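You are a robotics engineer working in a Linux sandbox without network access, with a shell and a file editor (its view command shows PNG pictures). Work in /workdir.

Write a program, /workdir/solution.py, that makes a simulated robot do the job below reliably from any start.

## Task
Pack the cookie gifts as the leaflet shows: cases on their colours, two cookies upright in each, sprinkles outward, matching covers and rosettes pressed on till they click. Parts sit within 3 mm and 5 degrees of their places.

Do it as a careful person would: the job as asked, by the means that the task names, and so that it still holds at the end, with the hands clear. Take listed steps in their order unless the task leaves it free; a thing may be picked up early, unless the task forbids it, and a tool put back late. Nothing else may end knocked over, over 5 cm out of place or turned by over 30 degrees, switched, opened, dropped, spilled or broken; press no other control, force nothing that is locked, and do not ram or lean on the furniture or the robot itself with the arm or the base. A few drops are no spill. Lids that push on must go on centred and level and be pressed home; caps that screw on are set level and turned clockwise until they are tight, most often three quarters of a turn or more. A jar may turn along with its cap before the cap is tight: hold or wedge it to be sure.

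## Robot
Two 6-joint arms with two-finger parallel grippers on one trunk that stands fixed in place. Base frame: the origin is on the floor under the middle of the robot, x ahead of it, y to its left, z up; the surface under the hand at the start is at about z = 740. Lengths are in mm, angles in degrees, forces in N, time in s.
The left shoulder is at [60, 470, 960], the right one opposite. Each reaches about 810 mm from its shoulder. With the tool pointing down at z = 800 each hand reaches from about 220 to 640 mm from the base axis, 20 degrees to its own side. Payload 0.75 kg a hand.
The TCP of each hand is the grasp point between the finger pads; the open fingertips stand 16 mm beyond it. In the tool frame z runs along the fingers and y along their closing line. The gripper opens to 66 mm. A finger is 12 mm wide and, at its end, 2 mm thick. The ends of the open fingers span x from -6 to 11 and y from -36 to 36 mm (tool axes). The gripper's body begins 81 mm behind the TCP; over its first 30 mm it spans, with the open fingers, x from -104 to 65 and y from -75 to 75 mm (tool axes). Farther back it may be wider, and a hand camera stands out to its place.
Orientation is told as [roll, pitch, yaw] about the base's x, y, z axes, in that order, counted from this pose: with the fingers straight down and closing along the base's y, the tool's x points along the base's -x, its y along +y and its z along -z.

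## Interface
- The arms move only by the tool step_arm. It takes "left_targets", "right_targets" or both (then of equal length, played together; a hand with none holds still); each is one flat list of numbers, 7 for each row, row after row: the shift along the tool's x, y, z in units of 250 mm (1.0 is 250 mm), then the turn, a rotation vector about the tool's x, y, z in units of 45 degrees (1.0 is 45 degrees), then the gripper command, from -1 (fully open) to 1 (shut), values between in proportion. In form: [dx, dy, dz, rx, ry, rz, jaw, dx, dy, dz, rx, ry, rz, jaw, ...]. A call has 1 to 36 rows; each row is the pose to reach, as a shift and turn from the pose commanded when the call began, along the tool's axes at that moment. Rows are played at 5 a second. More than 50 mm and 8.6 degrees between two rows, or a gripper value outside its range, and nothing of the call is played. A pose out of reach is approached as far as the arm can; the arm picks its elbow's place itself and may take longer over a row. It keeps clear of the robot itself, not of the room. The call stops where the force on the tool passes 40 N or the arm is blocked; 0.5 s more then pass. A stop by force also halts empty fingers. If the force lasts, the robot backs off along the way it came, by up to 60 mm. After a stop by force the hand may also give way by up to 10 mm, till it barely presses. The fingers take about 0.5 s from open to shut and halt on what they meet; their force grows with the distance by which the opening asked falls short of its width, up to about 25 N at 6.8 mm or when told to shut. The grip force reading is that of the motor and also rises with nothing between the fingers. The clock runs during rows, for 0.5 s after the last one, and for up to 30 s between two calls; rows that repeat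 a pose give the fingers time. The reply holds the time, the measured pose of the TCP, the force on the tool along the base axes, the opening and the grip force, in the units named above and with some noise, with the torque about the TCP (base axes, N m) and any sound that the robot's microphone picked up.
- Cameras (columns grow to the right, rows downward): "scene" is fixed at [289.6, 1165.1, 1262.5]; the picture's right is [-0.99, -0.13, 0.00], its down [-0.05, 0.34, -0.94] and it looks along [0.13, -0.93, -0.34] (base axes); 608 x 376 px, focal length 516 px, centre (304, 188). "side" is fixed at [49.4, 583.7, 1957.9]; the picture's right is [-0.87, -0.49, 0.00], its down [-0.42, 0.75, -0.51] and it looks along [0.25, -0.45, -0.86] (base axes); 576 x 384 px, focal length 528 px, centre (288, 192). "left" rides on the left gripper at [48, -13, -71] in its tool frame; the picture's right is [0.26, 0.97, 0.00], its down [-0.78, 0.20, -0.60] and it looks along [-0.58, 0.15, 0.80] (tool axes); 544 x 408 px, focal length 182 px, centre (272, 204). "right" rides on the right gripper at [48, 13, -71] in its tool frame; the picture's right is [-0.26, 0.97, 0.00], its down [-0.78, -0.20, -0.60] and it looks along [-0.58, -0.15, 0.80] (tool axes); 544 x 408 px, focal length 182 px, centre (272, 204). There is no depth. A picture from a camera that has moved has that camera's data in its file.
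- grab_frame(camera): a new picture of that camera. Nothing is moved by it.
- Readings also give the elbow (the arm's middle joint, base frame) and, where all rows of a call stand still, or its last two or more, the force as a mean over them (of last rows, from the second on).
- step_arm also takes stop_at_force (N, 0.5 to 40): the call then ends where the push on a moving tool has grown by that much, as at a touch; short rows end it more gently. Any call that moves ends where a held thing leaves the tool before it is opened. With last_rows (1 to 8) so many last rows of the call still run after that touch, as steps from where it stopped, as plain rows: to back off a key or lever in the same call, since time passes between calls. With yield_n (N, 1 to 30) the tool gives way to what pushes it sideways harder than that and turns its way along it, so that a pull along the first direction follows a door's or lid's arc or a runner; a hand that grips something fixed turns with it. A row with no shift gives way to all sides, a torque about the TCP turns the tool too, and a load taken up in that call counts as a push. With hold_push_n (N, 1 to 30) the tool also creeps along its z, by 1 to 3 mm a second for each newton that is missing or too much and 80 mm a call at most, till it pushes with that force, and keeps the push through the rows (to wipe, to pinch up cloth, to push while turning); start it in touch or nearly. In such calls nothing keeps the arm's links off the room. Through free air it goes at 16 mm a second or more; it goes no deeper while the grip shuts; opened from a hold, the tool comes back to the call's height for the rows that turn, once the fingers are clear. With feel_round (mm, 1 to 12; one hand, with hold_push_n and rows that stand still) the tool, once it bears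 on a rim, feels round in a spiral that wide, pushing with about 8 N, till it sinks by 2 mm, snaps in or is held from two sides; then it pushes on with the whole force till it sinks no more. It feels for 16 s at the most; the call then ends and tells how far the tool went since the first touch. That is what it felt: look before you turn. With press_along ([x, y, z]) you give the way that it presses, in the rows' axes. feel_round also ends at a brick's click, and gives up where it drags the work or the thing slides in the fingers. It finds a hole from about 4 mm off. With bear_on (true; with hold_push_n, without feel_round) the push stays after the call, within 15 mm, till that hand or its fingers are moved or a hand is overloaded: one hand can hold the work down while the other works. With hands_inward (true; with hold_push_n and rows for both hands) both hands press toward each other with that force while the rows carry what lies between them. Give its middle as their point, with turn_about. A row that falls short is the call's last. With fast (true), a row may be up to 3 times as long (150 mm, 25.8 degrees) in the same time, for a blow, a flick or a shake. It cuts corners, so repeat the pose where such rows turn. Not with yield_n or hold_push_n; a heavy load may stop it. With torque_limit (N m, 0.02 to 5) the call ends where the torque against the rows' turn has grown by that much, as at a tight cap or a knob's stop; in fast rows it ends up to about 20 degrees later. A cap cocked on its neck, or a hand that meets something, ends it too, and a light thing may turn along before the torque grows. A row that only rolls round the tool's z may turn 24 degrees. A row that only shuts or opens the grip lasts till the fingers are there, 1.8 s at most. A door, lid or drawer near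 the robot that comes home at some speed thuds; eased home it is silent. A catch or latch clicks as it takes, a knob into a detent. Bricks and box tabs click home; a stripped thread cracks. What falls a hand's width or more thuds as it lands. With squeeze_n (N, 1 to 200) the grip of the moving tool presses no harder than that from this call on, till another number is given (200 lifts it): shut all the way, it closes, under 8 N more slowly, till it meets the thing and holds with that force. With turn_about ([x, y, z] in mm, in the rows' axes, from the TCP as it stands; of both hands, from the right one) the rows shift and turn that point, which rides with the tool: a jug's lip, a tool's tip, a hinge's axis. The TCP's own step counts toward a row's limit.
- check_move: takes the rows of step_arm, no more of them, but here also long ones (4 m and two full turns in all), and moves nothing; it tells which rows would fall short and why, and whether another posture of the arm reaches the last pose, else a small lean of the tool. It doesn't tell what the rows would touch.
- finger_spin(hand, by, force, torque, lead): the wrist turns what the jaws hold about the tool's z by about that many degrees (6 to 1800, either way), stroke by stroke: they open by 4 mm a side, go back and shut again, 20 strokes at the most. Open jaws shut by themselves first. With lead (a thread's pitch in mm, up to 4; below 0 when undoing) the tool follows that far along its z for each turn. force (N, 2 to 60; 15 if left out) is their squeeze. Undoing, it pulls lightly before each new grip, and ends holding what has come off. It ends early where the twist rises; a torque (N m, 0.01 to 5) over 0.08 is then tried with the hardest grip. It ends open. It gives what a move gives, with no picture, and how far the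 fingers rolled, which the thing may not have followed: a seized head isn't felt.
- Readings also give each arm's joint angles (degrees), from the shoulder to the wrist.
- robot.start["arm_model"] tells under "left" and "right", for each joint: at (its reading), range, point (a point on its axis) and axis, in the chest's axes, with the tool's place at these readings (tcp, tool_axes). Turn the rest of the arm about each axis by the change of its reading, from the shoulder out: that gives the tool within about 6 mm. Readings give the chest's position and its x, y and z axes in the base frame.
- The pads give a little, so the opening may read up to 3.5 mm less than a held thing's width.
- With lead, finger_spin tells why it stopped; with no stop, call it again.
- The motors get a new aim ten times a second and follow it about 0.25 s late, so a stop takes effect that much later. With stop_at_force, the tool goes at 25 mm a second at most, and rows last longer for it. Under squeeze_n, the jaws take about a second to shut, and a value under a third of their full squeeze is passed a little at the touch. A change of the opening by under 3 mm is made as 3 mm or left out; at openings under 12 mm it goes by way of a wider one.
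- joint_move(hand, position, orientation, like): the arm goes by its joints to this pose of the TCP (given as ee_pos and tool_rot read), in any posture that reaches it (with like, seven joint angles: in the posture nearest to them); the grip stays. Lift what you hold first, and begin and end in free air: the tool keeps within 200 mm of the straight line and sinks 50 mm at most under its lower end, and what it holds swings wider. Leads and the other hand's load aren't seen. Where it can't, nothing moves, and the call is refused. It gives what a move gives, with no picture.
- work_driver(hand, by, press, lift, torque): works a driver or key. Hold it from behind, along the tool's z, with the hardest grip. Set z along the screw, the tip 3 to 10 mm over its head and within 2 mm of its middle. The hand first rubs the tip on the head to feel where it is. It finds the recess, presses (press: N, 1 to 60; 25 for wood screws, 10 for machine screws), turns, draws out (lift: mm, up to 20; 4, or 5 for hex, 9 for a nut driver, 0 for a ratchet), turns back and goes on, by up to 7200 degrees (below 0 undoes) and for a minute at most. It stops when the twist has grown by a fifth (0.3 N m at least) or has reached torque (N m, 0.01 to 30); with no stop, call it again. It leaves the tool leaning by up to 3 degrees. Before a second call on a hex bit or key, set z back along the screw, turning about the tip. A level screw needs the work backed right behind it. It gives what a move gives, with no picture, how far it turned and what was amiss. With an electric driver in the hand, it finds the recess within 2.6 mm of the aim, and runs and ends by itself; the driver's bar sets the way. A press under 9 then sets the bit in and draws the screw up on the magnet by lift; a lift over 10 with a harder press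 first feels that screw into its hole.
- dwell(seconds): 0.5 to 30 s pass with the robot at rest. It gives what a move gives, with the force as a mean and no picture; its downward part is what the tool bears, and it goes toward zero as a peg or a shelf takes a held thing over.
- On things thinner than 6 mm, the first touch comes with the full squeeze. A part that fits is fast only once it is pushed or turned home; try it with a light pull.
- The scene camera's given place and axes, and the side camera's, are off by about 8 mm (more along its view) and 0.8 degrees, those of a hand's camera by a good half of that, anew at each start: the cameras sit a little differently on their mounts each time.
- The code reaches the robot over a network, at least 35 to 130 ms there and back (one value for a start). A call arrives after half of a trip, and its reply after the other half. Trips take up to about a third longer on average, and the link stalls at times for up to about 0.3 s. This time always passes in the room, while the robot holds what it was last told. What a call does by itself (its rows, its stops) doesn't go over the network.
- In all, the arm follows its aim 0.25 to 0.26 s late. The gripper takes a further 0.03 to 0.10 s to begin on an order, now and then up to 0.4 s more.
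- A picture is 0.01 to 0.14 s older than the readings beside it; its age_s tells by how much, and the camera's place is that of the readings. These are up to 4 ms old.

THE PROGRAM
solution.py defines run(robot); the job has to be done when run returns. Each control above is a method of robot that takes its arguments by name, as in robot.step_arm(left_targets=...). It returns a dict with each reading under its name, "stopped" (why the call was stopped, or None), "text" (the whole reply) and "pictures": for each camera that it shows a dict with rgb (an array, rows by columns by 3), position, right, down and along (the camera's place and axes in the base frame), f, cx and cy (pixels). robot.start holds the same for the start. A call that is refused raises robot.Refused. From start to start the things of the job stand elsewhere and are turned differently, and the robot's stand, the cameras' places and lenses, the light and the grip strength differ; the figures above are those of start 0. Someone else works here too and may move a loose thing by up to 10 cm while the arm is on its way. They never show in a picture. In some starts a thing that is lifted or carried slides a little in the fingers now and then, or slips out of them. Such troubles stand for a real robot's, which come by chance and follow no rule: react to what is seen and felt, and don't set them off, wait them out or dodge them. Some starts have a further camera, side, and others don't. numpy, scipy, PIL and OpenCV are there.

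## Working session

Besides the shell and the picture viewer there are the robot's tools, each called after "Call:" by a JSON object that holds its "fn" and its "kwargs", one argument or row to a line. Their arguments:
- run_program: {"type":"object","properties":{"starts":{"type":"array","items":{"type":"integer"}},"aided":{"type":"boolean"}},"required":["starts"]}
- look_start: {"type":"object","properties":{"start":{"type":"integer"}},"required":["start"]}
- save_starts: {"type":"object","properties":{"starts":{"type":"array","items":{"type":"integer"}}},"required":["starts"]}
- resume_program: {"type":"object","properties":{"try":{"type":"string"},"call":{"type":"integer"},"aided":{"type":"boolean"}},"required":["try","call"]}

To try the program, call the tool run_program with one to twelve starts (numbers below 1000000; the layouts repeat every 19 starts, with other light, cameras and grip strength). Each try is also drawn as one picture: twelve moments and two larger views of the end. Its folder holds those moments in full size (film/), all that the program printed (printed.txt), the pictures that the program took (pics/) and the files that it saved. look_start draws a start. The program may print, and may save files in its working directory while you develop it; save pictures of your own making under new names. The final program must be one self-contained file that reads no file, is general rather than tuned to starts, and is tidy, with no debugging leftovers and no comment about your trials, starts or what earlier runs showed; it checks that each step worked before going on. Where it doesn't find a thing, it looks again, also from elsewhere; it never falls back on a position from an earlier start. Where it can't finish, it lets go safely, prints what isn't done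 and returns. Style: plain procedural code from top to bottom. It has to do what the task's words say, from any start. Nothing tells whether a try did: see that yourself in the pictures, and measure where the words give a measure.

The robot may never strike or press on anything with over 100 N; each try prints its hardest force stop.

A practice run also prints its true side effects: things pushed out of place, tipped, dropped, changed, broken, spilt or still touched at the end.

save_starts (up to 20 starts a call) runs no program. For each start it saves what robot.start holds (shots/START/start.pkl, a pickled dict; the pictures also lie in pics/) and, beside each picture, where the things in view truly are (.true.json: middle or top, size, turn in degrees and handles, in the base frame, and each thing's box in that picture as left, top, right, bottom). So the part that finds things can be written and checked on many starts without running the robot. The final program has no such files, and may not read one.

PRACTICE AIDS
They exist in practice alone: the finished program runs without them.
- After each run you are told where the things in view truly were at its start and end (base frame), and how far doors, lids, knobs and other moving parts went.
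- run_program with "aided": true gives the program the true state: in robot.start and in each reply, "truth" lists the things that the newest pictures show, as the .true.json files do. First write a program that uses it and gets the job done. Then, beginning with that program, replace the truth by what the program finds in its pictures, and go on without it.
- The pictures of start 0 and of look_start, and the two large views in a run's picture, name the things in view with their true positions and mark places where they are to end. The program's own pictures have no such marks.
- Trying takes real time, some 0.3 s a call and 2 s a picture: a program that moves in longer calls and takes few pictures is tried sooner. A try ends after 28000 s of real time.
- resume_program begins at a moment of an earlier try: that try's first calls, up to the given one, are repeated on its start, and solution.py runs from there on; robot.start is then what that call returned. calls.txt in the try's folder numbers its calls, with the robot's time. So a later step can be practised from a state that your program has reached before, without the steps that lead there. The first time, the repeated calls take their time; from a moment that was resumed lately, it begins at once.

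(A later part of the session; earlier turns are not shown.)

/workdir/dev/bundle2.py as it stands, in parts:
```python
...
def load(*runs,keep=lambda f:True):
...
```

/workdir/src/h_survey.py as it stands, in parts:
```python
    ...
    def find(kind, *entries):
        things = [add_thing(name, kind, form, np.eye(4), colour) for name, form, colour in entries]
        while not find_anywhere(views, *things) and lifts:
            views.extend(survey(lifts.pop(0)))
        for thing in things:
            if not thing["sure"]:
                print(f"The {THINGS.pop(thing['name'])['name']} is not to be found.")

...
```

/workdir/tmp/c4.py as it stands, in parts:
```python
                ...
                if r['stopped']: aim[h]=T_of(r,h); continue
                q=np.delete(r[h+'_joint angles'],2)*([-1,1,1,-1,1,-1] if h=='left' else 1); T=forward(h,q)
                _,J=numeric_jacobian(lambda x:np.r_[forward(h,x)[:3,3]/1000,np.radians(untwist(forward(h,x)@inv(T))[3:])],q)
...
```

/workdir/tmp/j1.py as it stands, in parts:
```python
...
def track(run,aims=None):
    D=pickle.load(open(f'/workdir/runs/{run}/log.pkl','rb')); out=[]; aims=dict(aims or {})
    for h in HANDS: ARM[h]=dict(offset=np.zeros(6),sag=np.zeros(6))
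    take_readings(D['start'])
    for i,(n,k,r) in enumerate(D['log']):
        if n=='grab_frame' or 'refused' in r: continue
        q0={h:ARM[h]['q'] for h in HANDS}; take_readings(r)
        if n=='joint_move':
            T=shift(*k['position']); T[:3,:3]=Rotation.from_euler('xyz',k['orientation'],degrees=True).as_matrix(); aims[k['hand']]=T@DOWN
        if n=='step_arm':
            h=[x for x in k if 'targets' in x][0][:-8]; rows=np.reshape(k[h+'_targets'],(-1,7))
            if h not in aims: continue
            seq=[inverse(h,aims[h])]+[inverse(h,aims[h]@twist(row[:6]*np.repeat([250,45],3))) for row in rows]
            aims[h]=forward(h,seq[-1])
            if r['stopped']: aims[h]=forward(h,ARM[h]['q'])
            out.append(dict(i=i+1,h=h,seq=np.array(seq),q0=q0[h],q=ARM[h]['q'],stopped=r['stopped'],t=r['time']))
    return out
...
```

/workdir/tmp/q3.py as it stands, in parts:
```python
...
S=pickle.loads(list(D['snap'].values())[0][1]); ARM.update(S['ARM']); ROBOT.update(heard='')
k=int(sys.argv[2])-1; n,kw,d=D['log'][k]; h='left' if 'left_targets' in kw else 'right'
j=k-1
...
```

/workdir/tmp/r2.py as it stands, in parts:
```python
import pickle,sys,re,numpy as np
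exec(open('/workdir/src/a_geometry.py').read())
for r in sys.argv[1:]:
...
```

```bash
cd /workdir && cat src/j_task.py; cat dev/drop.py dev/found.py dev/x11.py dev/x12.py; cat sy.sh tmp/ev.sh
```

```text
# ---------------------------------------------------------------- drawing the stand within reach of both hands

def crowding(route, thing):
    """By how much the stand, along this route, comes nearer to a thing than is safe."""
    body = box_points((-145, -42, 5), (145, 42, 15), 24)
    safe = min(18, distance_to(carry(route[0], body), [thing]) - 3)
    return max(safe - distance_to(np.concatenate([carry(T, body) for T in route]), [thing]), 0)


def in_the_way(route):
    return [t for t in of_kind(*LOOSE) if not t["base"] and crowding(route, t) > 0]


def stand_route(goal, slack):
    """Poses along which the stand slides to the goal (x, y, yaw), past the racks and past as much else as may be."""
    stand, routes = THINGS["stand"], []
    start = np.r_[stand["pose"][:2, 3], yaw_of(stand["pose"])]
    end = np.r_[goal[:2], start[2] + wrap(goal[2] - start[2])]
    if norm((end - start)[:2]) < slack[0] and abs(end[2] - start[2]) < slack[1]:
        return []
    for along, aside, turned in itertools.product((0, 0.5, 1), (0, -45, 45, -90, 90), (0, 0.5, 1)):
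        corner = start + (end - start) * (along, 0, turned) + (0, aside, 0)
        legs = [np.linspace(a, b, int(norm((b - a) * (1, 1, 2.5)) / 15) + 2)
                for a, b in ((start, corner), (corner, end))]
        route = [level(x, y, BOARD_Z, yaw) for x, y, yaw in np.concatenate([legs[0], legs[1][1:]])]
        cost = len(route) + 10 * sum(crowding(route, t) for t in of_kind("rack"))
        routes.append((cost + 15 * len(in_the_way(route)), len(routes), route))
    return min(routes)[2]


def handles():
    """Where the stand can be held, as (thing, grasp): by a wall between its empty pockets, else by a gift."""
    stand = THINGS["stand"]
    gifts = [t for t in family(stand) if t["kind"] == "cover"] or [t for t in family(stand) if t["kind"] == "case"]
    if gifts:
        return [(gift, grasp) for gift in gifts for _, grasp in true_grasps(gift["kind"])]
    return [(stand, grasp_at(GRIP_Z["stand"], turn, lean, x=x))
            for x, turn, lean in itertools.product((-46, 46), (-90, 90), range(-30, 31, 5))]


def slide_stand(route):
    """Slides the stand along the route, as far as one hand can."""
    stand, ways = THINGS["stand"], []
    for hand, (handle, grasp) in itertools.product(HANDS, handles()):
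        hold = inv(stand["pose"]) @ handle["pose"] @ grasp
        costs = np.array([effort(hand, T @ hold) for T in route] + [np.inf])
        count = int(np.argmax(costs > 18))
        cost = 180 - tilt_of(grasp) + 0.2 * abs(hold[0, 3]) + costs[:count].max(initial=0) - 100 * count
        ways.append((cost, len(ways), hand, handle, grasp, hold, count))
    for _, _, hand, handle, grasp, hold, count in sorted(ways):
        if count > 1 and all(room_for_body(T @ hold) > 8 for T in route[:count]):
            say('SLIDE', hand, handle['name'], 'lean %.0f' % (180 - tilt_of(grasp)), count, len(route))  #dbg
            if not grip(hand, handle, grasp):
                raise Trouble(f"the fingers missed the {handle['name']}")
            stand.update(held=inv(tool_pose(hand)) @ stand["pose"], hand=hand)
            path = [shift(z=stand["pose"][2, 3] - BOARD_Z - 2) @ T @ inv(stand["held"]) for T in route[1:count]]
            move(hand, *path, stride=20, free=False)
            lag = untwist(inv(tool_pose(hand)) @ path[-1])  #dbg
            r = move(hand, shift(*(path[-1] - tool_pose(hand))[:2, 3]) @ path[-1], stride=20, free=False)
            say('lag', lag.round(1))  #dbg
            say('slid', r[hand + '_ft_force'], untwist(inv(route[count - 1]) @ tool_pose(hand) @ stand['held']).round(1)); truth(handle, stand)  #dbg
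            return leave_on_board(hand, stand, RELEASE[handle["kind"]])
    raise Trouble("the stand is out of reach")


def move_stand(goal, slack):
    """Slides the stand to within slack (mm, degrees) of the goal, after taking aside what lies in its way."""
    for _ in range(12):
        route = stand_route(goal, slack)
        if not route:
            return
        blocking = in_the_way(route)
        say('ROUTE', len(route), [t['name'] for t in blocking])  #dbg
        if blocking:
            thing = min(blocking, key=lambda t: t["pose"][0, 3])
            sites = sites_for("case", thing["colour"]) if thing["kind"] == "case" else []
            with counted(thing):
                fetch(thing, [route[-1] @ seat for _, seat in sites], [dict(THINGS["stand"], pose=T) for T in route])
        else:
            slide_stand(route)
    raise Trouble("the stand does not come along")


def bring_stand():
    """Draws the stand to the middle of the board's front, where both hands reach all pockets."""
    yaw = yaw_of(THINGS["stand"]["pose"])
    move_stand(np.array([THINGS["board"]["pose"][0, 3] - BOARD_SIZE[0] / 2 + 50, 0, yaw + wrap(90 - yaw, 180)]), (22, 9))


# ---------------------------------------------------------------- the job

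PARTS = ("case", "cookie", "cookie", "cover", "rosette")    # of each gift, in the leaflet's order
GIFT_ORDER = ("pink", "teal", "red")                        # the middle gift is packed last


def gift(colour):
    """The parts of this gift that are in place."""
    return [t for case in of_kind("case") if case["colour"] == colour and case["base"] for t in family(case)]


def sites_for(kind, colour):
    """The sites (base, seat) for a part of this gift."""
    if kind == "case":
        return [(THINGS["stand"], level(POCKET_X[colour], 0, POCKET_FLOOR, turn)) for turn in (0, 180)]
    case = THINGS[colour + " case"]
    if kind == "cookie":
        return vacant_slots(case)
    if kind == "cover":
        return [(case, level(0, 0, CASE_LEDGE, turn)) for turn in (0, 180)]
    return [(THINGS[colour + " cover"], level(0, 0, COVER_TOP, turn)) for turn in range(0, 360, 45)]


def spares(kind, colour):
    return [t for t in of_kind(kind) if t["colour"] in (None, colour) and root_of(t)["kind"] != "stand"]


def choose(kind, colour, sites):
    """The part to take next: one that has come to lie on something, else the one that is easiest to place."""
    targets = [base["pose"] @ seat for base, seat in sites]

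    def cost(thing):
        stray = not thing["base"] and thing["pose"][2, 3] > BOARD_Z + 3
        stock = len(family(root_of(thing))) if colour == GIFT_ORDER[-1] else 0
        return min(plan_placing(thing, thing["pose"], targets)[0], 200) - 30 * stock - 200 * stray + 80 * thing["tries"]

    if not spares(kind, colour):
        raise Trouble(f"there is no {kind} for the {colour} gift")
    return min(spares(kind, colour), key=cost)


def stand_up(disc):
    """Stands a fallen cookie in any slot that a slanting hand reaches, from where it can be taken by its faces."""
    lose(disc)
    find_lost()
    if disc["kind"] == "disc":
        sites = [site for colour in COLOURS if gift(colour) for site in sites_for("cookie", colour)]
        deliver(disc, [(case, seat @ inv(LYING)) for case, seat in sites])
        lose(disc)
        find_lost()


def pack(colour, count):
    """Sees to it that a gift has more than count parts."""
    if len(gift(colour)) > count:
        return
    bring_stand()
    kind = PARTS[count]
    sites = sites_for(kind, colour)
    if kind == "cookie":
        sites = [min(sites, key=lambda site: (site[0]["pose"] @ site[1])[0, 3])]    # far slots suit fallen cookies
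        for disc in of_kind("disc")[:1]:
            if disc["tries"] < 2 or not spares(kind, colour):
                with counted(disc):
                    stand_up(disc)
    thing = choose(kind, colour, sites)
    with counted(thing):
        deliver(thing, sites)


def persist(step, *arguments):
    """Carries out a step, with new tries when it goes wrong. Tells whether it got done."""
    for _ in range(7):
        try:
            for hand in HANDS if ROBOT["upset"] else ():
                free_hand(hand)
            find_lost()
            ROBOT["upset"] = False
            step(*arguments)
            return True
        except (Trouble, ROBOT["link"].Refused) as trouble:
            ROBOT["upset"] = True
            print(f"Trouble: {trouble}.")
            say('TROUBLE', trouble, ROBOT['heard'])  #dbg
    return False


def look_round():
    """Calibrates the robot and finds the things of the job."""
    THINGS.clear()
    views = survey()
    calibrate(views)
    find_all(views)
    if "stand" not in THINGS:
        raise Trouble("the job needs the stand")


def pack_all(first=0, last=15):
    stand = THINGS["stand"]
    home = WORK.setdefault('home', np.r_[stand["pose"][:2, 3], yaw_of(stand["pose"])])
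    for k, (count, colour) in list(enumerate(itertools.product(range(len(PARTS)), GIFT_ORDER)))[first:last]:
        say('=====', k, PARTS[count], colour); snap(k)  #dbg
        if len(gift(colour)) == count:
            persist(pack, colour, count)
    if last < 15: return  #dbg
    say('===== 15'); snap(15)  #dbg
    if not persist(move_stand, home, (30, 18)):
        print("Not done: the stand is not back at its place.")


WORK = {}  #dbg


def run(robot):
    start_arms(robot)
    if persist(look_round):
        pack_all()
    for hand in HANDS:
        persist(park, hand)
    for colour in COLOURS:
        lacking = PARTS[len(gift(colour)):]
        print(f"Not done: the {colour} gift lacks its {', '.join(lacking)}." if lacking else f"The {colour} gift is packed.")

# ======== deliberate drops
import random as _rnd
DROPS=dict(p=0.4,done=set(),kinds=('case','cookie','cover','rosette'),most=99,log=[])
_play=play
def play(hand,aims,**o):
    t=load_of(hand)
    if not(t and t['kind'] in DROPS['kinds'] and t['name'] not in DROPS['done'] and len(DROPS['done'])<DROPS['most'] and len(aims)>4 and holds(hand,t)
           and _rnd.random()<(DROPS['first'] if t.pop('fresh',0) else DROPS['p']*min(len(aims),18)/18)): return _play(hand,aims,**o)
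    k=_rnd.randrange(3,len(aims)); arm=ARM[hand]
    if forward(hand,aims[k]+arm['offset'])[2,3]<tool_pose(hand)[2,3]-25 and _rnd.random()<.5: return _play(hand,aims,**o)
    if t['kind'] in('cookie',) and (forward(hand,aims[min(k+1,len(aims)-1)]+arm['offset'])@t['held'])[2,3]>805: return _play(hand,aims,**o)
    DROPS['done'].add(t['name']); link=ROBOT['link']; wide=min(arm['width']+9,66)
    class L:
        def step_arm(s,**kw):
            key=hand+'_targets'; rows=np.reshape(kw[key],(-1,7)); rows[max(len(rows)-3,1):,6]=1-2*wide/OPEN
            return link.step_arm(**{**kw,key:rows.ravel().tolist()})
        def __getattr__(s,n): return getattr(link,n)
    ROBOT['link']=L()
    try: _play(hand,aims[:min(k+2,34)],**o)
    finally: ROBOT['link']=link
    at=tool_pose(hand)@t['held']
    set_jaw(hand,arm['jaw']); set_jaw(hand,arm['jaw'])
    say('DROP',t['name'],at[:3,3].round(),ROBOT['heard'],'w',arm['width']); DROPS['log'].append(t['name'])
    raise Trouble('the held thing left the tool')

_grip=grip
def grip(hand,thing,grasp):
    thing['fresh']=1; return _grip(hand,thing,grasp)
_run0=run; _fl=find_lost
def find_lost():
    lost=[t for t in THINGS.values() if not t['sure']]
    if lost: snap('lost '+lost[0]['name'])
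    _fl()
    for t in lost:
        k='cookie' if t['kind']=='disc' else t['kind']; c=carry(t['pose'],(0,0,t['shape']['high'][2]/2))
        us=[u for u in ROBOT.get('truth') or [] if u['name'].split()[-1]==k and (t['colour'] or '') in u['name']]
        u=min(us,key=lambda u:norm(u['centre']-c)) if us else dict(centre=c*0,tilt=None)
        say('FOUND',t['name'],t['kind'],c.round(),'tilt %.0f'%tilt_of(t['pose']),'true off',(u['centre']-c).round(1),u['tilt'])

_run0=run; _fl=find_lost
def find_lost():
    lost=[t for t in THINGS.values() if not t['sure']]
    if lost: snap('lost '+lost[0]['name'])
    _fl()
    for t in lost:
        k='cookie' if t['kind']=='disc' else t['kind']; c=carry(t['pose'],(0,0,t['shape']['high'][2]/2))
        us=[u for u in ROBOT.get('truth') or [] if u['name'].split()[-1]==k and (t['colour'] or '') in u['name']]
        u=min(us,key=lambda u:norm(u['centre']-c)) if us else dict(centre=c*0,tilt=None)
        say('FOUND',t['name'],t['kind'],c.round(),'tilt %.0f'%tilt_of(t['pose']),'true off',(u['centre']-c).round(1),u['tilt'])
def run(robot):
    _rnd.seed(int(robot.start['left_ee_pos'][0]*1000+robot.start['right_ee_pos'][1]*10)+1)
    DROPS.update(p=0.07,first=0.22)
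    _run0(robot)
    print(DROPS['log'])

def lay_flat(t):
    for _ in range(300):
        xy=t['pose'][:2,3]+(_rnd.uniform(-130,30),-np.sign(t['pose'][1,3])*_rnd.uniform(40,180)); P=level(*xy,748,_rnd.uniform(0,360))
        if distance_to([carry(P,(0,0,8))],others(t))<62 or not on_board(t,P,40): continue
        c,hand,grasp,k=plan_placing(t,t['pose'],[P])
        spot=shift(z=2)@P@spin(x=_rnd.choice((-20,20)))
        if hand and effort(hand,spot@grasp)<20 and room_for_body(spot@grasp)>10: break
    else: return print('no spot')
    pick(hand,t,grasp); travel(hand,shift(z=18)@spot@inv(t['held']),t); move(hand,spot@inv(t['held']),stride=5,free=False)
    set_jaw(hand,50); set_jaw(hand,50); move(hand,raised(hand,tool_pose(hand),HIGH_Z)); say('LAID',xy,ROBOT['heard']); ROBOT['upset']=True
    t['pose']=spot; t.pop('held'); lose(t)
def run(robot):
    _rnd.seed(int(robot.start['left_ee_pos'][0]*1000+robot.start['right_ee_pos'][1]*10)+1)
    DROPS.update(p=0,first=0); start_arms(robot); persist(look_round); pack_all(0,3)
    lay_flat(_rnd.choice(of_kind('cookie')))
    DROPS.update(p=0,first=0.3,kinds=('cookie',),most=2)
    pack_all(3,9); print(DROPS['log'],[len(gift(c)) for c in COLOURS])
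#!/bin/bash
# sy.sh run [from] [to]
sed -n "${2:-1},${3:-9999}p" /workdir/runs/$1/say.txt | sed 's/  */ /g;s/\[ /[/g;s/ \]/]/g;s/ None//;s/ \[\]$//;s/\.0,/,/g;s/\.0\]/]/g' | cut -c1-${W:-170}
#!/bin/bash
# ev.sh run [from] [n]
grep -n '=====\|TROUBLE\|DROP \|FOUND\|FETCH\|SHOVE\|shoved\|fallen\|DELIVER\|BAD\|PLACED\|NOT HOME\|CAUGHT\|SHORT' /workdir/runs/$1/say.txt | sed 's/  */ /g;s/\[ /[/g;s/ \]/]/g' | cut -c1-${W:-125} | awk -F: -v a=${2:-0} '$1>=a' | head -${3:-200}
```

```bash
cd /workdir && cat tmp/h1.py; echo ------; cat tmp/v1.py; echo ------; cat dev/bundle2.py; echo -----; cat dev/mkres.py; ls runs | tail -30
```

```text
import pickle,sys,glob
for r in sys.argv[1:]:
    D=pickle.load(open(f'/workdir/runs/{r}/log.pkl','rb'))
    print(r,[(k,str(x[2].get('heard') or '')+' '+str(x[2].get('stopped') or '')[:50]) for k,x in enumerate(D['log'],1) if (x[2].get('heard') and x[2].get('heard')!='snap') or x[2].get('stopped')], 'snaps',sum(x[2].get('heard')=='snap' for x in D['log']))
------
exec(open('/workdir/dev/bundle2.py').read())
fs=load('030_start0',keep=lambda f:f['n'] in(384,386,417,447) and f['name']=='cookie 4')
SH['cookie 4']=disc_shape(); o=[]
for n in (384,417):
    f=[f for f in fs if f['n']==n][-1]; v=vw(f); print(n,f['pose'][:3,3].round(1),round(yaw_of(f['pose'])))
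    c=project(v,carry(inv(v['camera']),f['pose'][:3,3])).astype(int)
    for it in ([],[(SH['cookie 4'],inv(v['camera'])@f['pose'],f['solids'])]):
        im=overlay(v,it,3) if it else cv2.resize(v['image'].astype(np.uint8),None,fx=3,fy=3,interpolation=cv2.INTER_CUBIC)
        o.append(im[3*(c[1]-55):3*(c[1]+55),3*(c[0]-55):3*(c[0]+55)])
Image.fromarray(np.hstack(o)).save('/workdir/tmp/a.png')
------
exec(open('/workdir/dev/bundle.py').read())
SH={}
def shp(name):
    if name not in SH:
        w=name.replace('junk ','').split(); SH[name]=globals()[w[1]+'_shape'](w[0]) if w[0] in COLOURS else globals()[w[0]+'_shape']()
    return SH[name]
def load(*runs,keep=lambda f:True):
    o=[]
    for r in runs:
        run='/workdir/runs/'+r; D=pickle.load(open(run+'/log.pkl','rb')); base=len(open(run+'/calls.txt').read().strip().split('\n'))-len(D['log'])
        for f in D['fits']:
            if not keep(f): continue
            v=f['view']; p=loadpic(run,0,v['hand'],D['log'][f['n']-1][2]['pictures'][v['hand']])
            v.update(image=np.clip(p['rgb']*v['gain'],0,255).round().astype(np.uint8),focal=p['f'],centre=np.array([p['cx'],p['cy']])-.5,fingers=fingers_shape(v['width']))
            def fam(n): return [n]+[x for k,(P,b) in f['things'].items() if b==n for x in fam(k)]
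            own=fam(f['name']); f['run']=r
            f['solids']=np.concatenate([v['fingers'][1]@inv(v['tool'])@v['camera']]+[shp(k)['solids']@inv(P)@v['camera'] for k,(P,b) in f['things'].items() if k not in own and k!='board'])
            f['kids']=[(k,inv(f['things'][f['name']][0])@f['things'][k][0]) for k in own[1:]]; o.append(f)
    return o
def show(fs,sc,crop,cols,pose=lambda f:f['pose']):
    o=[]; c=[int(x*sc) for x in crop]
    for ff in fs:
        ff=ff if isinstance(ff,list) else [ff]; v=vw(ff[0]); it=[]
        for f in ff:
            parts=[(f['name'],np.eye(4))]+f['kids']
            it+=[(shp(k),inv(v['camera'])@pose(f)@T,np.concatenate([f['solids']]+[shp(k2)['solids']@inv(pose(f)@T2)@v['camera'] for k2,T2 in parts if k2!=k])) for k,T in parts]
        im=overlay(v,it,sc)[c[1]:c[3],c[0]:c[2]].copy(); cv2.putText(im,'%s %d'%(ff[0]['run'][-6:],ff[0]['n']),(4,16),0,.6,(255,255,0),2); o.append(im)
    o+=[o[0]*0]*(-len(o)%cols); Image.fromarray(np.vstack([np.hstack(o[i:i+cols]) for i in range(0,len(o),cols)])).save('/workdir/tmp/a.png')
-----
import sys,pickle,base64,zlib
D=pickle.load(open(f'/workdir/runs/{sys.argv[1]}/log.pkl','rb')); base=len(open(f'/workdir/runs/{sys.argv[1]}/calls.txt').read().strip().split('\n'))-len(D['log'])
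print({k+base:v[0] for k,v in D['snap'].items()})
if len(sys.argv)>2:
    b=base64.b64encode(zlib.compress(D['snap'][int(sys.argv[2])-base][1])).decode()
    open('/workdir/dev/state.py','w').write(f'''
def resume(robot):
    import pickle,base64,zlib
    ROBOT.update(link=robot,heard='',upset=False)
    for k,v in pickle.loads(zlib.decompress(base64.b64decode("{b}"))).items(): globals()[k].update(v)
    if 'reshape' in globals():
        for t in THINGS.values(): reshape(t); t.setdefault('tries',0); t['pose']=twist(untwist(t['pose']))
''')
025_start49
026_start0
026_start1
026_start2
026_start3
026_start4
026_start5
026_start6
026_start7
026_start8
026_start9
027_start2
027_start6
028_start0
028_start29
028_start3
028_start34
028_start5
028_start6
029_start0
029_start29
029_start3
029_start34
029_start5
029_start6
030_start0
030_start25
030_start5
030_start6
031_start0
```

```bash
cd /workdir && cat > tmp/wx.py <<'E'
import pickle,glob,numpy as np
from scipy.spatial.transform import Rotation as R
for d in sorted(glob.glob('runs/02[4-9]*')+glob.glob('runs/030*')):
    try: L=pickle.load(open(d+'/log.pkl','rb'))['log']
    except Exception as e: continue
    best=[]
    for n,(name,kw,r) in enumerate(L):
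        if 'left_ee_pos' not in r: continue
        for h in('left','right'):
            M=R.from_euler('xyz',r[h+'_tool_rot'],degrees=True).as_matrix(); z=-M[:,2]
            w=np.array(r[h+'_ee_pos'])-199.7*z
            best.append((round(w[0]),round(w[1]),round(w[2]),round(np.degrees(np.arccos(-z[2]))),n))
    print(d[5:],min(best),sum('short by' in r.get('text','') for _,_,r in L))
E
python tmp/wx.py
```

```text
024_start24 (256, 494, 1200, 5, 27) 0
025_start25 (256, 3, 1068, 23, 459) 0
025_start26 (225, 10, 1073, 22, 896) 0
025_start27 (248, -11, 1075, 21, 491) 0
025_start28 (238, -59, 1026, 2, 109) 0/workdir/tmp/wx.py:12: RuntimeWarning: invalid value encountered in arccos
  best.append((round(w[0]),round(w[1]),round(w[2]),round(np.degrees(np.arccos(-z[2]))),n))
Traceback (most recent call last):
  File "/workdir/tmp/wx.py", line 12, in <module>
    best.append((round(w[0]),round(w[1]),round(w[2]),round(np.degrees(np.arccos(-z[2]))),n))
                                                     ~~~~~^^^^^^^^^^^^^^^^^^^^^^^^^^^^^^
ValueError: cannot convert float NaN to integer
```

```bash
cd /workdir && sed -i 's/np.arccos(-z\[2\])/np.arccos(min(1,-z[2]))/' tmp/wx.py && python tmp/wx.py; cat dev/bundle.py; grep -n "FOUND\|LAID" runs/03*/say.txt runs/029*/say.txt | cut -c1-150
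```

```text
024_start24 (256, 494, 1200, 5, 27) 0
025_start25 (256, 3, 1068, 23, 459) 0
025_start26 (225, 10, 1073, 22, 896) 0
025_start27 (248, -11, 1075, 21, 491) 0
025_start28 (238, -59, 1026, 2, 109) 0
025_start31 (235, 67, 1071, 4, 436) 0
025_start32 (237, 230, 1008, 24, 90) 0
025_start33 (245, 21, 1070, 18, 514) 0
025_start34 (254, -1, 1074, 20, 536) 0
025_start35 (215, 12, 1065, 26, 475) 0
025_start36 (204, -49, 1082, 18, 505) 0
025_start37 (230, 50, 1008, 23, 62) 1
025_start49 (258, -490, 1200, 0, 6) 0
026_start0 (232, -343, 1136, 6, 254) 0
026_start1 (257, -485, 1056, 2, 248) 0
026_start2 (234, 491, 1113, 5, 241) 0
026_start3 (235, 490, 1117, 5, 266) 0
026_start4 (203, -86, 1113, 5, 314) 0
026_start5 (146, 44, 1033, 17, 332) 1
026_start6 (258, 489, 1056, 1, 325) 0
026_start7 (236, 486, 1115, 7, 344) 0
026_start8 (162, -88, 1134, 6, 374) 0
026_start9 (176, 56, 1147, 1, 267) 0
027_start2 (249, 135, 972, 49, 682) 0
027_start6 (232, -6, 1067, 24, 741) 0
028_start0 (259, -489, 1199, 0, 14) 0
028_start29 (258, 489, 1202, 1, 134) 0
028_start3 (255, -493, 1196, 2, 39) 0
028_start34 (256, -488, 1197, 4, 114) 0
028_start5 (258, 490, 1198, 0, 30) 0
028_start6 (258, 488, 1198, 1, 48) 0
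029_start0 (258, -490, 1200, 0, 4) 0
029_start29 (231, 10, 1073, 24, 586) 0
029_start3 (253, 491, 1199, 4, 784) 0
029_start34 (235, 9, 1075, 20, 705) 0
029_start5 (254, 494, 1201, 5, 321) 0
029_start6 (258, 489, 1197, 2, 56) 0
030_start0 (258, -488, 1199, 1, 66) 0
030_start25 (177, -10, 925, 54, 327) 1
030_start5 (130, 12, 946, 55, 289) 0
030_start6 (186, -92, 924, 50, 235) 2
exec(open('/workdir/dev/replay.py').read()); exec(source())
def load(*runs):
    o=[]
    for r in runs:
        VS,OUT=pickle.load(open(f'/workdir/tmp/fits_{r}.pkl','rb'))
        for f in OUT: f['view']=VS[f['n']]; f['run']=r; o.append(f)
    return o
def vw(f): v=f['view']; return dict(v,image=v['image'].astype(np.float32))
def bundle(fs,make,D,names,iters=5,spread=(5,5,1.0,.3,.3,5),verbose=True):
    for it in range(iters):
        A=np.zeros((len(names),)*2); b=np.zeros(len(names)); tot=0; good=0; cache={}; res=[]
        for f in fs:
            key=f['colour']
            if key not in cache: cache[key]=[make(D,key)]+[make({**D,k:D[k]+.01},key) for k in names]
            form,*pert=cache[key]; v=vw(f); f.setdefault('x',np.zeros(6)); P0=f.setdefault('p0',f['pose'])
            seen=inv(v['camera'])@P0@twist(f['x']); ids,pix,nrm=outline(v,form,seen,f['solids']); off,J=match(v,form,seen,f['solids'],2.5)
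            if len(off)<20: continue
            G=np.array([np.sum((project(v,carry(seen,p['points'][ids]))-pix)*nrm,1)/.01 for p in pert]).T
            ok=~np.isnan(off); w=1/(1+(off[ok]/.7)**2)**2; r,J,G=off[ok],J[ok],G[ok]; pr=np.diag(1/np.square(f.get('spread',spread)))
            H=np.linalg.inv(J.T*w@J+pr); g=J.T*w@r-pr@f['x']; C=G.T*w@J
            A+=G.T*w@G-C@H@C.T; b+=G.T*w@r-C@H@g; f['upd']=(H,g,C); tot+=len(off); good+=np.sum(abs(r)<.5); f['res']=(ids,off)
        d=np.linalg.solve(A+np.eye(len(names))*2,b)
        for k,x in zip(names,d): D[k]+=x
        for f in fs:
            if 'upd' in f: H,g,C=f.pop('upd'); f['x']=f['x']+H@(g-C.T@d)
        if verbose and it in(0,iters-1): print('%.3f'%(good/tot),{k:round(float(D[k]),2) for k in names})
def groups(fs,form,cuts):
    ids=np.concatenate([f['res'][0] for f in fs if 'res' in f]); off=np.concatenate([f['res'][1] for f in fs if 'res' in f])
    for name,(a,b) in cuts.items():
        o=off[(ids>=a)&(ids<b)]; g=o[~np.isnan(o)]
        if len(g): print('  %-14s n %5d found %.2f med %.2f  q25 %.2f q75 %.2f'%(name,len(o),len(g)/len(o),*np.percentile(g,[50,25,75])))
runs/030_start0/say.txt:129:[181] LAID [555.78 -94.44] 
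runs/030_start0/say.txt:133:[190] FOUND cookie 4 disc [ 543. -126.  752.] tilt 0 true off [ 2.5  4.8 -0.5] 0
runs/030_start0/say.txt:136:[199] FOUND cookie 4 disc [ 464. -247.  794.] tilt 89 true off [ -4.8  -3.4 -14.1] 90
runs/030_start0/say.txt:141:[208] FOUND cookie 4 disc [ 546. -123.  751.] tilt 0 true off [0.5 2.3 1.3] 0
runs/030_start0/say.txt:149:[230] FOUND cookie 4 disc [ 543. -127.  752.] tilt 0 true off [3.4 5.6 0.1] 0
runs/030_start0/say.txt:292:[381] FOUND cookie 4 disc [ 543. -126.  752.] tilt 0 true off [ 3.1  5.  -0. ] 0
runs/030_start0/say.txt:300:[404] FOUND cookie 4 disc [ 543. -125.  754.] tilt 0 true off [ 2.9  4.4 -1.9] 0
runs/030_start0/say.txt:303:[413] FOUND cookie 4 disc [ 544. -127.  748.] tilt 0 true off [1.5 6.1 4.2] 0
runs/030_start0/say.txt:311:[435] FOUND cookie 4 disc [ 543. -126.  753.] tilt 0 true off [ 2.7  4.6 -1. ] 0
runs/030_start0/say.txt:314:[444] FOUND cookie 4 disc [ 544. -130.  754.] tilt 0 true off [ 2.4  9.2 -1.6] 0
runs/030_start0/say.txt:322:[464] FOUND cookie 4 disc [ 543. -127.  751.] tilt 0 true off [2.8 5.7 1. ] 0
runs/030_start0/say.txt:325:[473] FOUND cookie 4 disc [ 546. -128.  750.] tilt 0 true off [-0.3  6.8  1.6] 0
runs/030_start0/say.txt:333:[496] FOUND cookie 4 disc [ 545. -130.  754.] tilt 0 true off [ 1.1  8.7 -1.8] 0
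runs/030_start0/say.txt:336:[505] FOUND cookie 4 disc [ 542. -127.  752.] tilt 0 true off [ 3.6  5.7 -0.2] 0
runs/030_start0/say.txt:344:[527] FOUND cookie 4 disc [ 544. -126.  752.] tilt 0 true off [2.7 8.5 0. ] 0
runs/030_start0/say.txt:347:[536] FOUND cookie 4 disc [ 545. -127.  752.] tilt 0 true off [ 2.3  8.6 -0.5] 0
runs/030_start0/say.txt:354:[553] FOUND cookie 4 disc [ 543. -124.  755.] tilt 0 true off [ 3.7  6.1 -3.3] 0
runs/030_start25/say.txt:115:[248] LAID [463.27  39.57] 
runs/030_start25/say.txt:120:[257] FOUND cookie 3 disc [490.  59. 751.] tilt 0 true off [-2.5  2.1  0.7] 180
runs/030_start25/say.txt:123:[266] FOUND cookie 3 disc [490.  59. 752.] tilt 0 true off [-2.6  1.5  0.4] 180
runs/030_start25/say.txt:135:[297] FOUND cookie 3 disc [483.  56. 753.] tilt 0 true off [-1.6  1.4 -0.6] 180
runs/030_start25/say.txt:164:[341] FOUND cookie 3 cookie [373.  -8. 790.] tilt 0 true off [0.1 3.5 0.8] 90
runs/030_start5/say.txt:128:[183] LAID [494.76  36.88] 
runs/030_start5/say.txt:132:[192] FOUND cookie 2 disc [467.  17. 752.] tilt 0 true off [ 2.1 -2.5 -0.1] 180
runs/030_start5/say.txt:135:[201] FOUND cookie 2 disc [467.  17. 752.] tilt 0 true off [ 1.9 -2.6 -0.2] 180
runs/030_start5/say.txt:153:[246] FOUND cookie 2 disc [458.  22. 751.] tilt 0 true off [ 0.9 -3.   1.2] 180
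runs/030_start5/say.txt:156:[255] FOUND cookie 2 disc [458.  22. 751.] tilt 0 true off [ 0.8 -3.1  1.4] 180
runs/030_start5/say.txt:183:[301] FOUND cookie 2 cookie [359.   2. 791.] tilt 0 true off [ 0.2 -5.4 -0.4] 90
runs/030_start6/say.txt:116:[176] LAID [ 491.94 -161.42] 
runs/030_start6/say.txt:121:[185] FOUND cookie 3 disc [ 499. -187.  754.] tilt 14 true off [-0.6  3.2 -1.8] 180
runs/030_start6/say.txt:125:[194] FOUND cookie 3 disc [ 499. -187.  753.] tilt 13 true off [-0.7  2.9 -1.1] 180
runs/030_start6/say.txt:159:[249] FOUND cookie 3 disc [361. -96. 782.] tilt 55 true off [-0.1  2.3  7.9] 73
runs/030_start6/say.txt:308:[532] FOUND cookie 3 cookie [367. -96. 791.] tilt 0 true off [ 1.5  1.  -0.6] 90
runs/029_start0/say.txt:298:[362] FOUND pink cover cover [ 587. -389.  775.] tilt 0 true off [ 5.5  6.6 -1.3] 0
runs/029_start0/say.txt:354:[441] FOUND red cover cover [ 341. -307.  774.] tilt 0 true off [3.8 3.9 0.1] 0
runs/029_start0/say.txt:409:[518] FOUND rosette 3 rosette [629. 264. 757.] tilt 0 true off [-1.6  7.  -1.8] 0
runs/029_start29/say.txt:106:[156] FOUND red case case [603. -33. 761.] tilt 0 true off [-1.8 -2.2 -0.8] 0
runs/029_start29/say.txt:372:[574] FOUND rosette 2 rosette [482. 299. 755.] tilt 0 true off [-0.1 -1.7  0.5] 0
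runs/029_start3/say.txt:27:[54] FOUND teal case case [328. 158. 761.] tilt 0 true off [-6.6 -2.3 -1.1] 0
runs/029_start3/say.txt:468:[731] FOUND rosette 2 rosette [521. 257. 754.] tilt 0 true off [-6.3 -3.5  0.5] 0
runs/029_start34/say.txt:370:[480] FOUND red cover cover [ 671. -362.  773.] tilt 11 true off [-6.6 -6.3 -2.9] 11
runs/029_start34/say.txt:379:[506] FOUND red cover cover [ 673. -363.  773.] tilt 10 true off [-5.6 -5.6 -3.3] 10
runs/029_start34/say.txt:388:[528] FOUND red cover cover [ 673. -363.  773.] tilt 10 true off [-5.7 -6.7 -2.9] 10
runs/029_start34/say.txt:407:[571] FOUND red cover cover [ 521. -358.  776.] tilt 0 true off [-5.5 -5.5 -2.2] 0
runs/029_start34/say.txt:482:[693] FOUND rosette 3 rosette [422.  73. 758.] tilt 0 true off [-2.5 -3.9 -2.8] 0
runs/029_start5/say.txt:45:[88] FOUND pink case case [578. -55. 761.] tilt 0 true off [ 1.8 -5.3 -1.2] 0
runs/029_start5/say.txt:110:[175] FOUND red case case [346. 224. 760.] tilt 0 true off [ 2.6 -3.5 -0.3] 0
runs/029_start5/say.txt:147:[224] FOUND cookie 6 disc [523. 211. 783.] tilt 41 true off [ 7.7 -0.8 -3.3] 90
runs/029_start5/say.txt:151:[233] FOUND cookie 6 disc [535. 213. 789.] tilt 59 true off [-3.8 -2.6 -9. ] 90
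runs/029_start5/say.txt:320:[421] FOUND rosette 1 rosette [481. 314. 754.] tilt 0 true off [ 3.3 -4.1  1.4] 0
```

```bash
cd /workdir && cat dev/x13.py; head -c 3500 runs/031_start0/printed.txt; python - <<'E'
import pickle
L=pickle.load(open('/workdir/runs/031_start0/log.pkl','rb'))['log']
print(len(L)); 
for n,kw,r in L:
    if n=='check_move': print(kw.keys(), r.get('text','')[:600]); break
E
```

```text
def run(robot):
    start_arms(robot); park_l=leaning(260,490,1000,0); move('left',park_l); move('right',leaning(380,-200,900,0)); hand='right'
    for toward in (0,40,-40):
      for x,y in ((320,0),(320,-100),(320,-220),(320,-400),(380,-50)):
        out=[]
        for yaw in (0,180,90):
            res='ok'
            for lean in range(8,70,4):
                T=leaning(x,y,775,toward+yaw,lean,toward)@shift(z=-55)
                if not reachable(hand,T): res='unr%d'%lean; break
                row=np.r_[untwist(inv(ARM[hand]['aim'])@T)/np.repeat([250,45],3),-1]
                t=robot.check_move(right_targets=row.tolist())['text']
                if "body" in t: res='%d w%s r%.0f'%(lean,wrist_of(T).round().astype(int).tolist(),norm(wrist_of(T)[:2])); break
            out.append(res)
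        print(toward,x,y,out)
0 320 0 ['48 w[131, 0, 945] r131', '64 w[91, 0, 887] r91', '40 w[156, 0, 970] r156']
0 320 -100 ['48 w[131, -100, 945] r165', '56 w[109, -100, 917] r148', '40 w[156, -100, 970] r186']
0 320 -220 ['48 w[131, -220, 945] r256', 'ok', '40 w[156, -220, 970] r270']
0 320 -400 ['unr36', 'unr8', 'unr36']
0 380 -50 ['64 w[151, -50, 887] r159', 'ok', '64 w[151, -50, 887] r159']
40 320 0 ['unr48', 'unr48', 'unr48']
40 320 -100 ['unr40', 'unr8', 'unr40']
40 320 -220 ['unr24', 'unr8', 'unr24']
40 320 -400 ['unr44', '32 w[217, -487, 991] r533', 'unr24']
40 380 -50 ['unr40', 'unr8', 'unr40']
-40 320 0 ['unr44', '40 w[195, 105, 970] r221', 'unr44']
-40 320 -100 ['60 w[151, 42, 902] r157', '40 w[195, 5, 970] r195', '64 w[145, 47, 887] r152']
-40 320 -220 ['60 w[151, -78, 902] r170', '40 w[195, -115, 970] r226', '64 w[145, -73, 887] r162']
-40 320 -400 ['unr48', '40 w[195, -295, 970] r353', '64 w[145, -253, 887] r291']
-40 380 -50 ['unr60', 'unr60', 'unr60']
434
dict_keys(['right_targets']) every row is in reach
```

```bash
cd /workdir && python - <<'E'
import pickle,numpy as np
exec(open('/workdir/src/a_geometry.py').read()); exec(open('/workdir/src/b_arm.py').read())
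np.set_printoptions(precision=0,suppress=True)
for run in ('025_start37','026_start5','030_start25','030_start6','030_start5'):
    L=pickle.load(open(f'/workdir/runs/{run}/log.pkl','rb'))['log']
    for k,(n,kw,r) in enumerate(L):
        t=r.get('text','') or r.get('refused','')
        if 'short by' in t or 'refused' in r or (run=='030_start5' and k in(288,289,290)):
            h='left' if 'left_targets' in kw or kw.get('hand')=='left' else 'right'
            i=max(t.find('short by')-80,0)
            print(run,k,n,h,r.get(h+'_ee_pos'),r.get(h+'_tool_rot'),r.get(h+'_joint angles'),'|',t[i:i+330].replace('\n',' ') if 'short' in t or 'refused' in r else '')
E
```

```text
025_start37 58 step_arm left [332.3, 50.5, 773.4] [0.7, 23.6, -177.4] [65.4, 39.5, 0.0, 91.7, -32.2, 43.6, -89.6] | ached as far as the arm can: row 2 (row 2: the arm would meet the robot's body; short by 4.0 mm and 0.0 degrees) right_ee_pos: [259.0, -490.5, 998.8] right_tool_rot: [-0.4, 0.1, 2.4] right_ft_force: [1.3, -0.7, 0.5] right_moment: [-0.01, -0.02, 0.01] right_width: 66.0 right_grip_force: 0.1 right_joint angles: [-5.5, -29.4, 0.0, 
026_start5 332 step_arm right [205.6, 47.4, 842.8] [-17.2, -1.6, 88.0] [80.5, 41.4, 0.0, 70.6, -18.6, 65.3, 0.1] | ached as far as the arm can: row 4 (row 4: the arm would meet the robot's body; short by 15.0 mm and 0.0 degrees) right joints allow a turn about the tool's z of: [0.0, -170.0] chest position: [-0.2, 0.1, 959.9] chest axes: [[1.0, 0.0, 0.0], [0.0, 1.0, 0.0], [0.0, 0.0, 1.0]]
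030_start25 327 step_arm left [339.1, -6.4, 807.9] [-2.1, 54.2, 178.7] [76.3, 48.2, 0.0, 81.5, -66.9, 59.6, -62.3] | ached as far as the arm can: row 3 (row 3: the arm would meet the robot's body; short by 6.0 mm and 0.0 degrees) right_ee_pos: [262.8, -494.1, 998.8] right_tool_rot: [-2.3, -0.7, 0.0] right_ft_force: [-0.2, 0.3, 0.1] right_moment: [-0.01, -0.03, 0.03] right_width: 65.6 right_grip_force: 0.0 right_joint angles: [-4.6, -29.2, 0.0,
030_start6 235 step_arm right [339.5, -83.3, 796.6] [-2.0, 50.3, -179.3] [71.6, 35.9, 0.0, 108.6, -79.1, 46.8, -46.1] | ached as far as the arm can: row 2 (row 2: the arm would meet the robot's body; short by 11.0 mm and 0.0 degrees) right joints allow a turn about the tool's z of: [0.0, 0.0] chest position: [0.2, -0.1, 960.0] chest axes: [[1.0, 0.0, 0.0], [0.0, 1.0, 0.0], [0.0, 0.0, 1.0]]
030_start6 236 joint_move right None None None | it found no way there; nothing moved
030_start6 330 step_arm right [590.6, -87.2, 907.6] [-15.6, -11.4, 89.4] [35.9, 61.4, 0.0, 20.0, -0.4, 79.4, -52.0] | of reach, approached as far as the arm can: row 1 (row 1: the arm is stretched; short by 5.0 mm and 1.0 degrees) right joints allow a turn about the tool's z of: [220.0, -120.0] chest position: [0.2, -0.1, 960.0] chest axes: [[1.0, 0.0, 0.0], [0.0, 1.0, 0.0], [0.0, 0.0, 1.0]]
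030_start5 288 step_arm right [339.2, 15.5, 800.2] [3.3, -55.0, -2.4] [76.5, 49.5, 0.0, 81.1, -69.5, 57.6, 122.0] | 
030_start5 289 step_arm right [294.2, 17.1, 831.6] [3.4, -55.1, -2.3] [81.7, 44.4, 0.0, 84.1, -66.1, 62.1, 121.6] | 
030_start5 290 grab_frame right None None None | 
```

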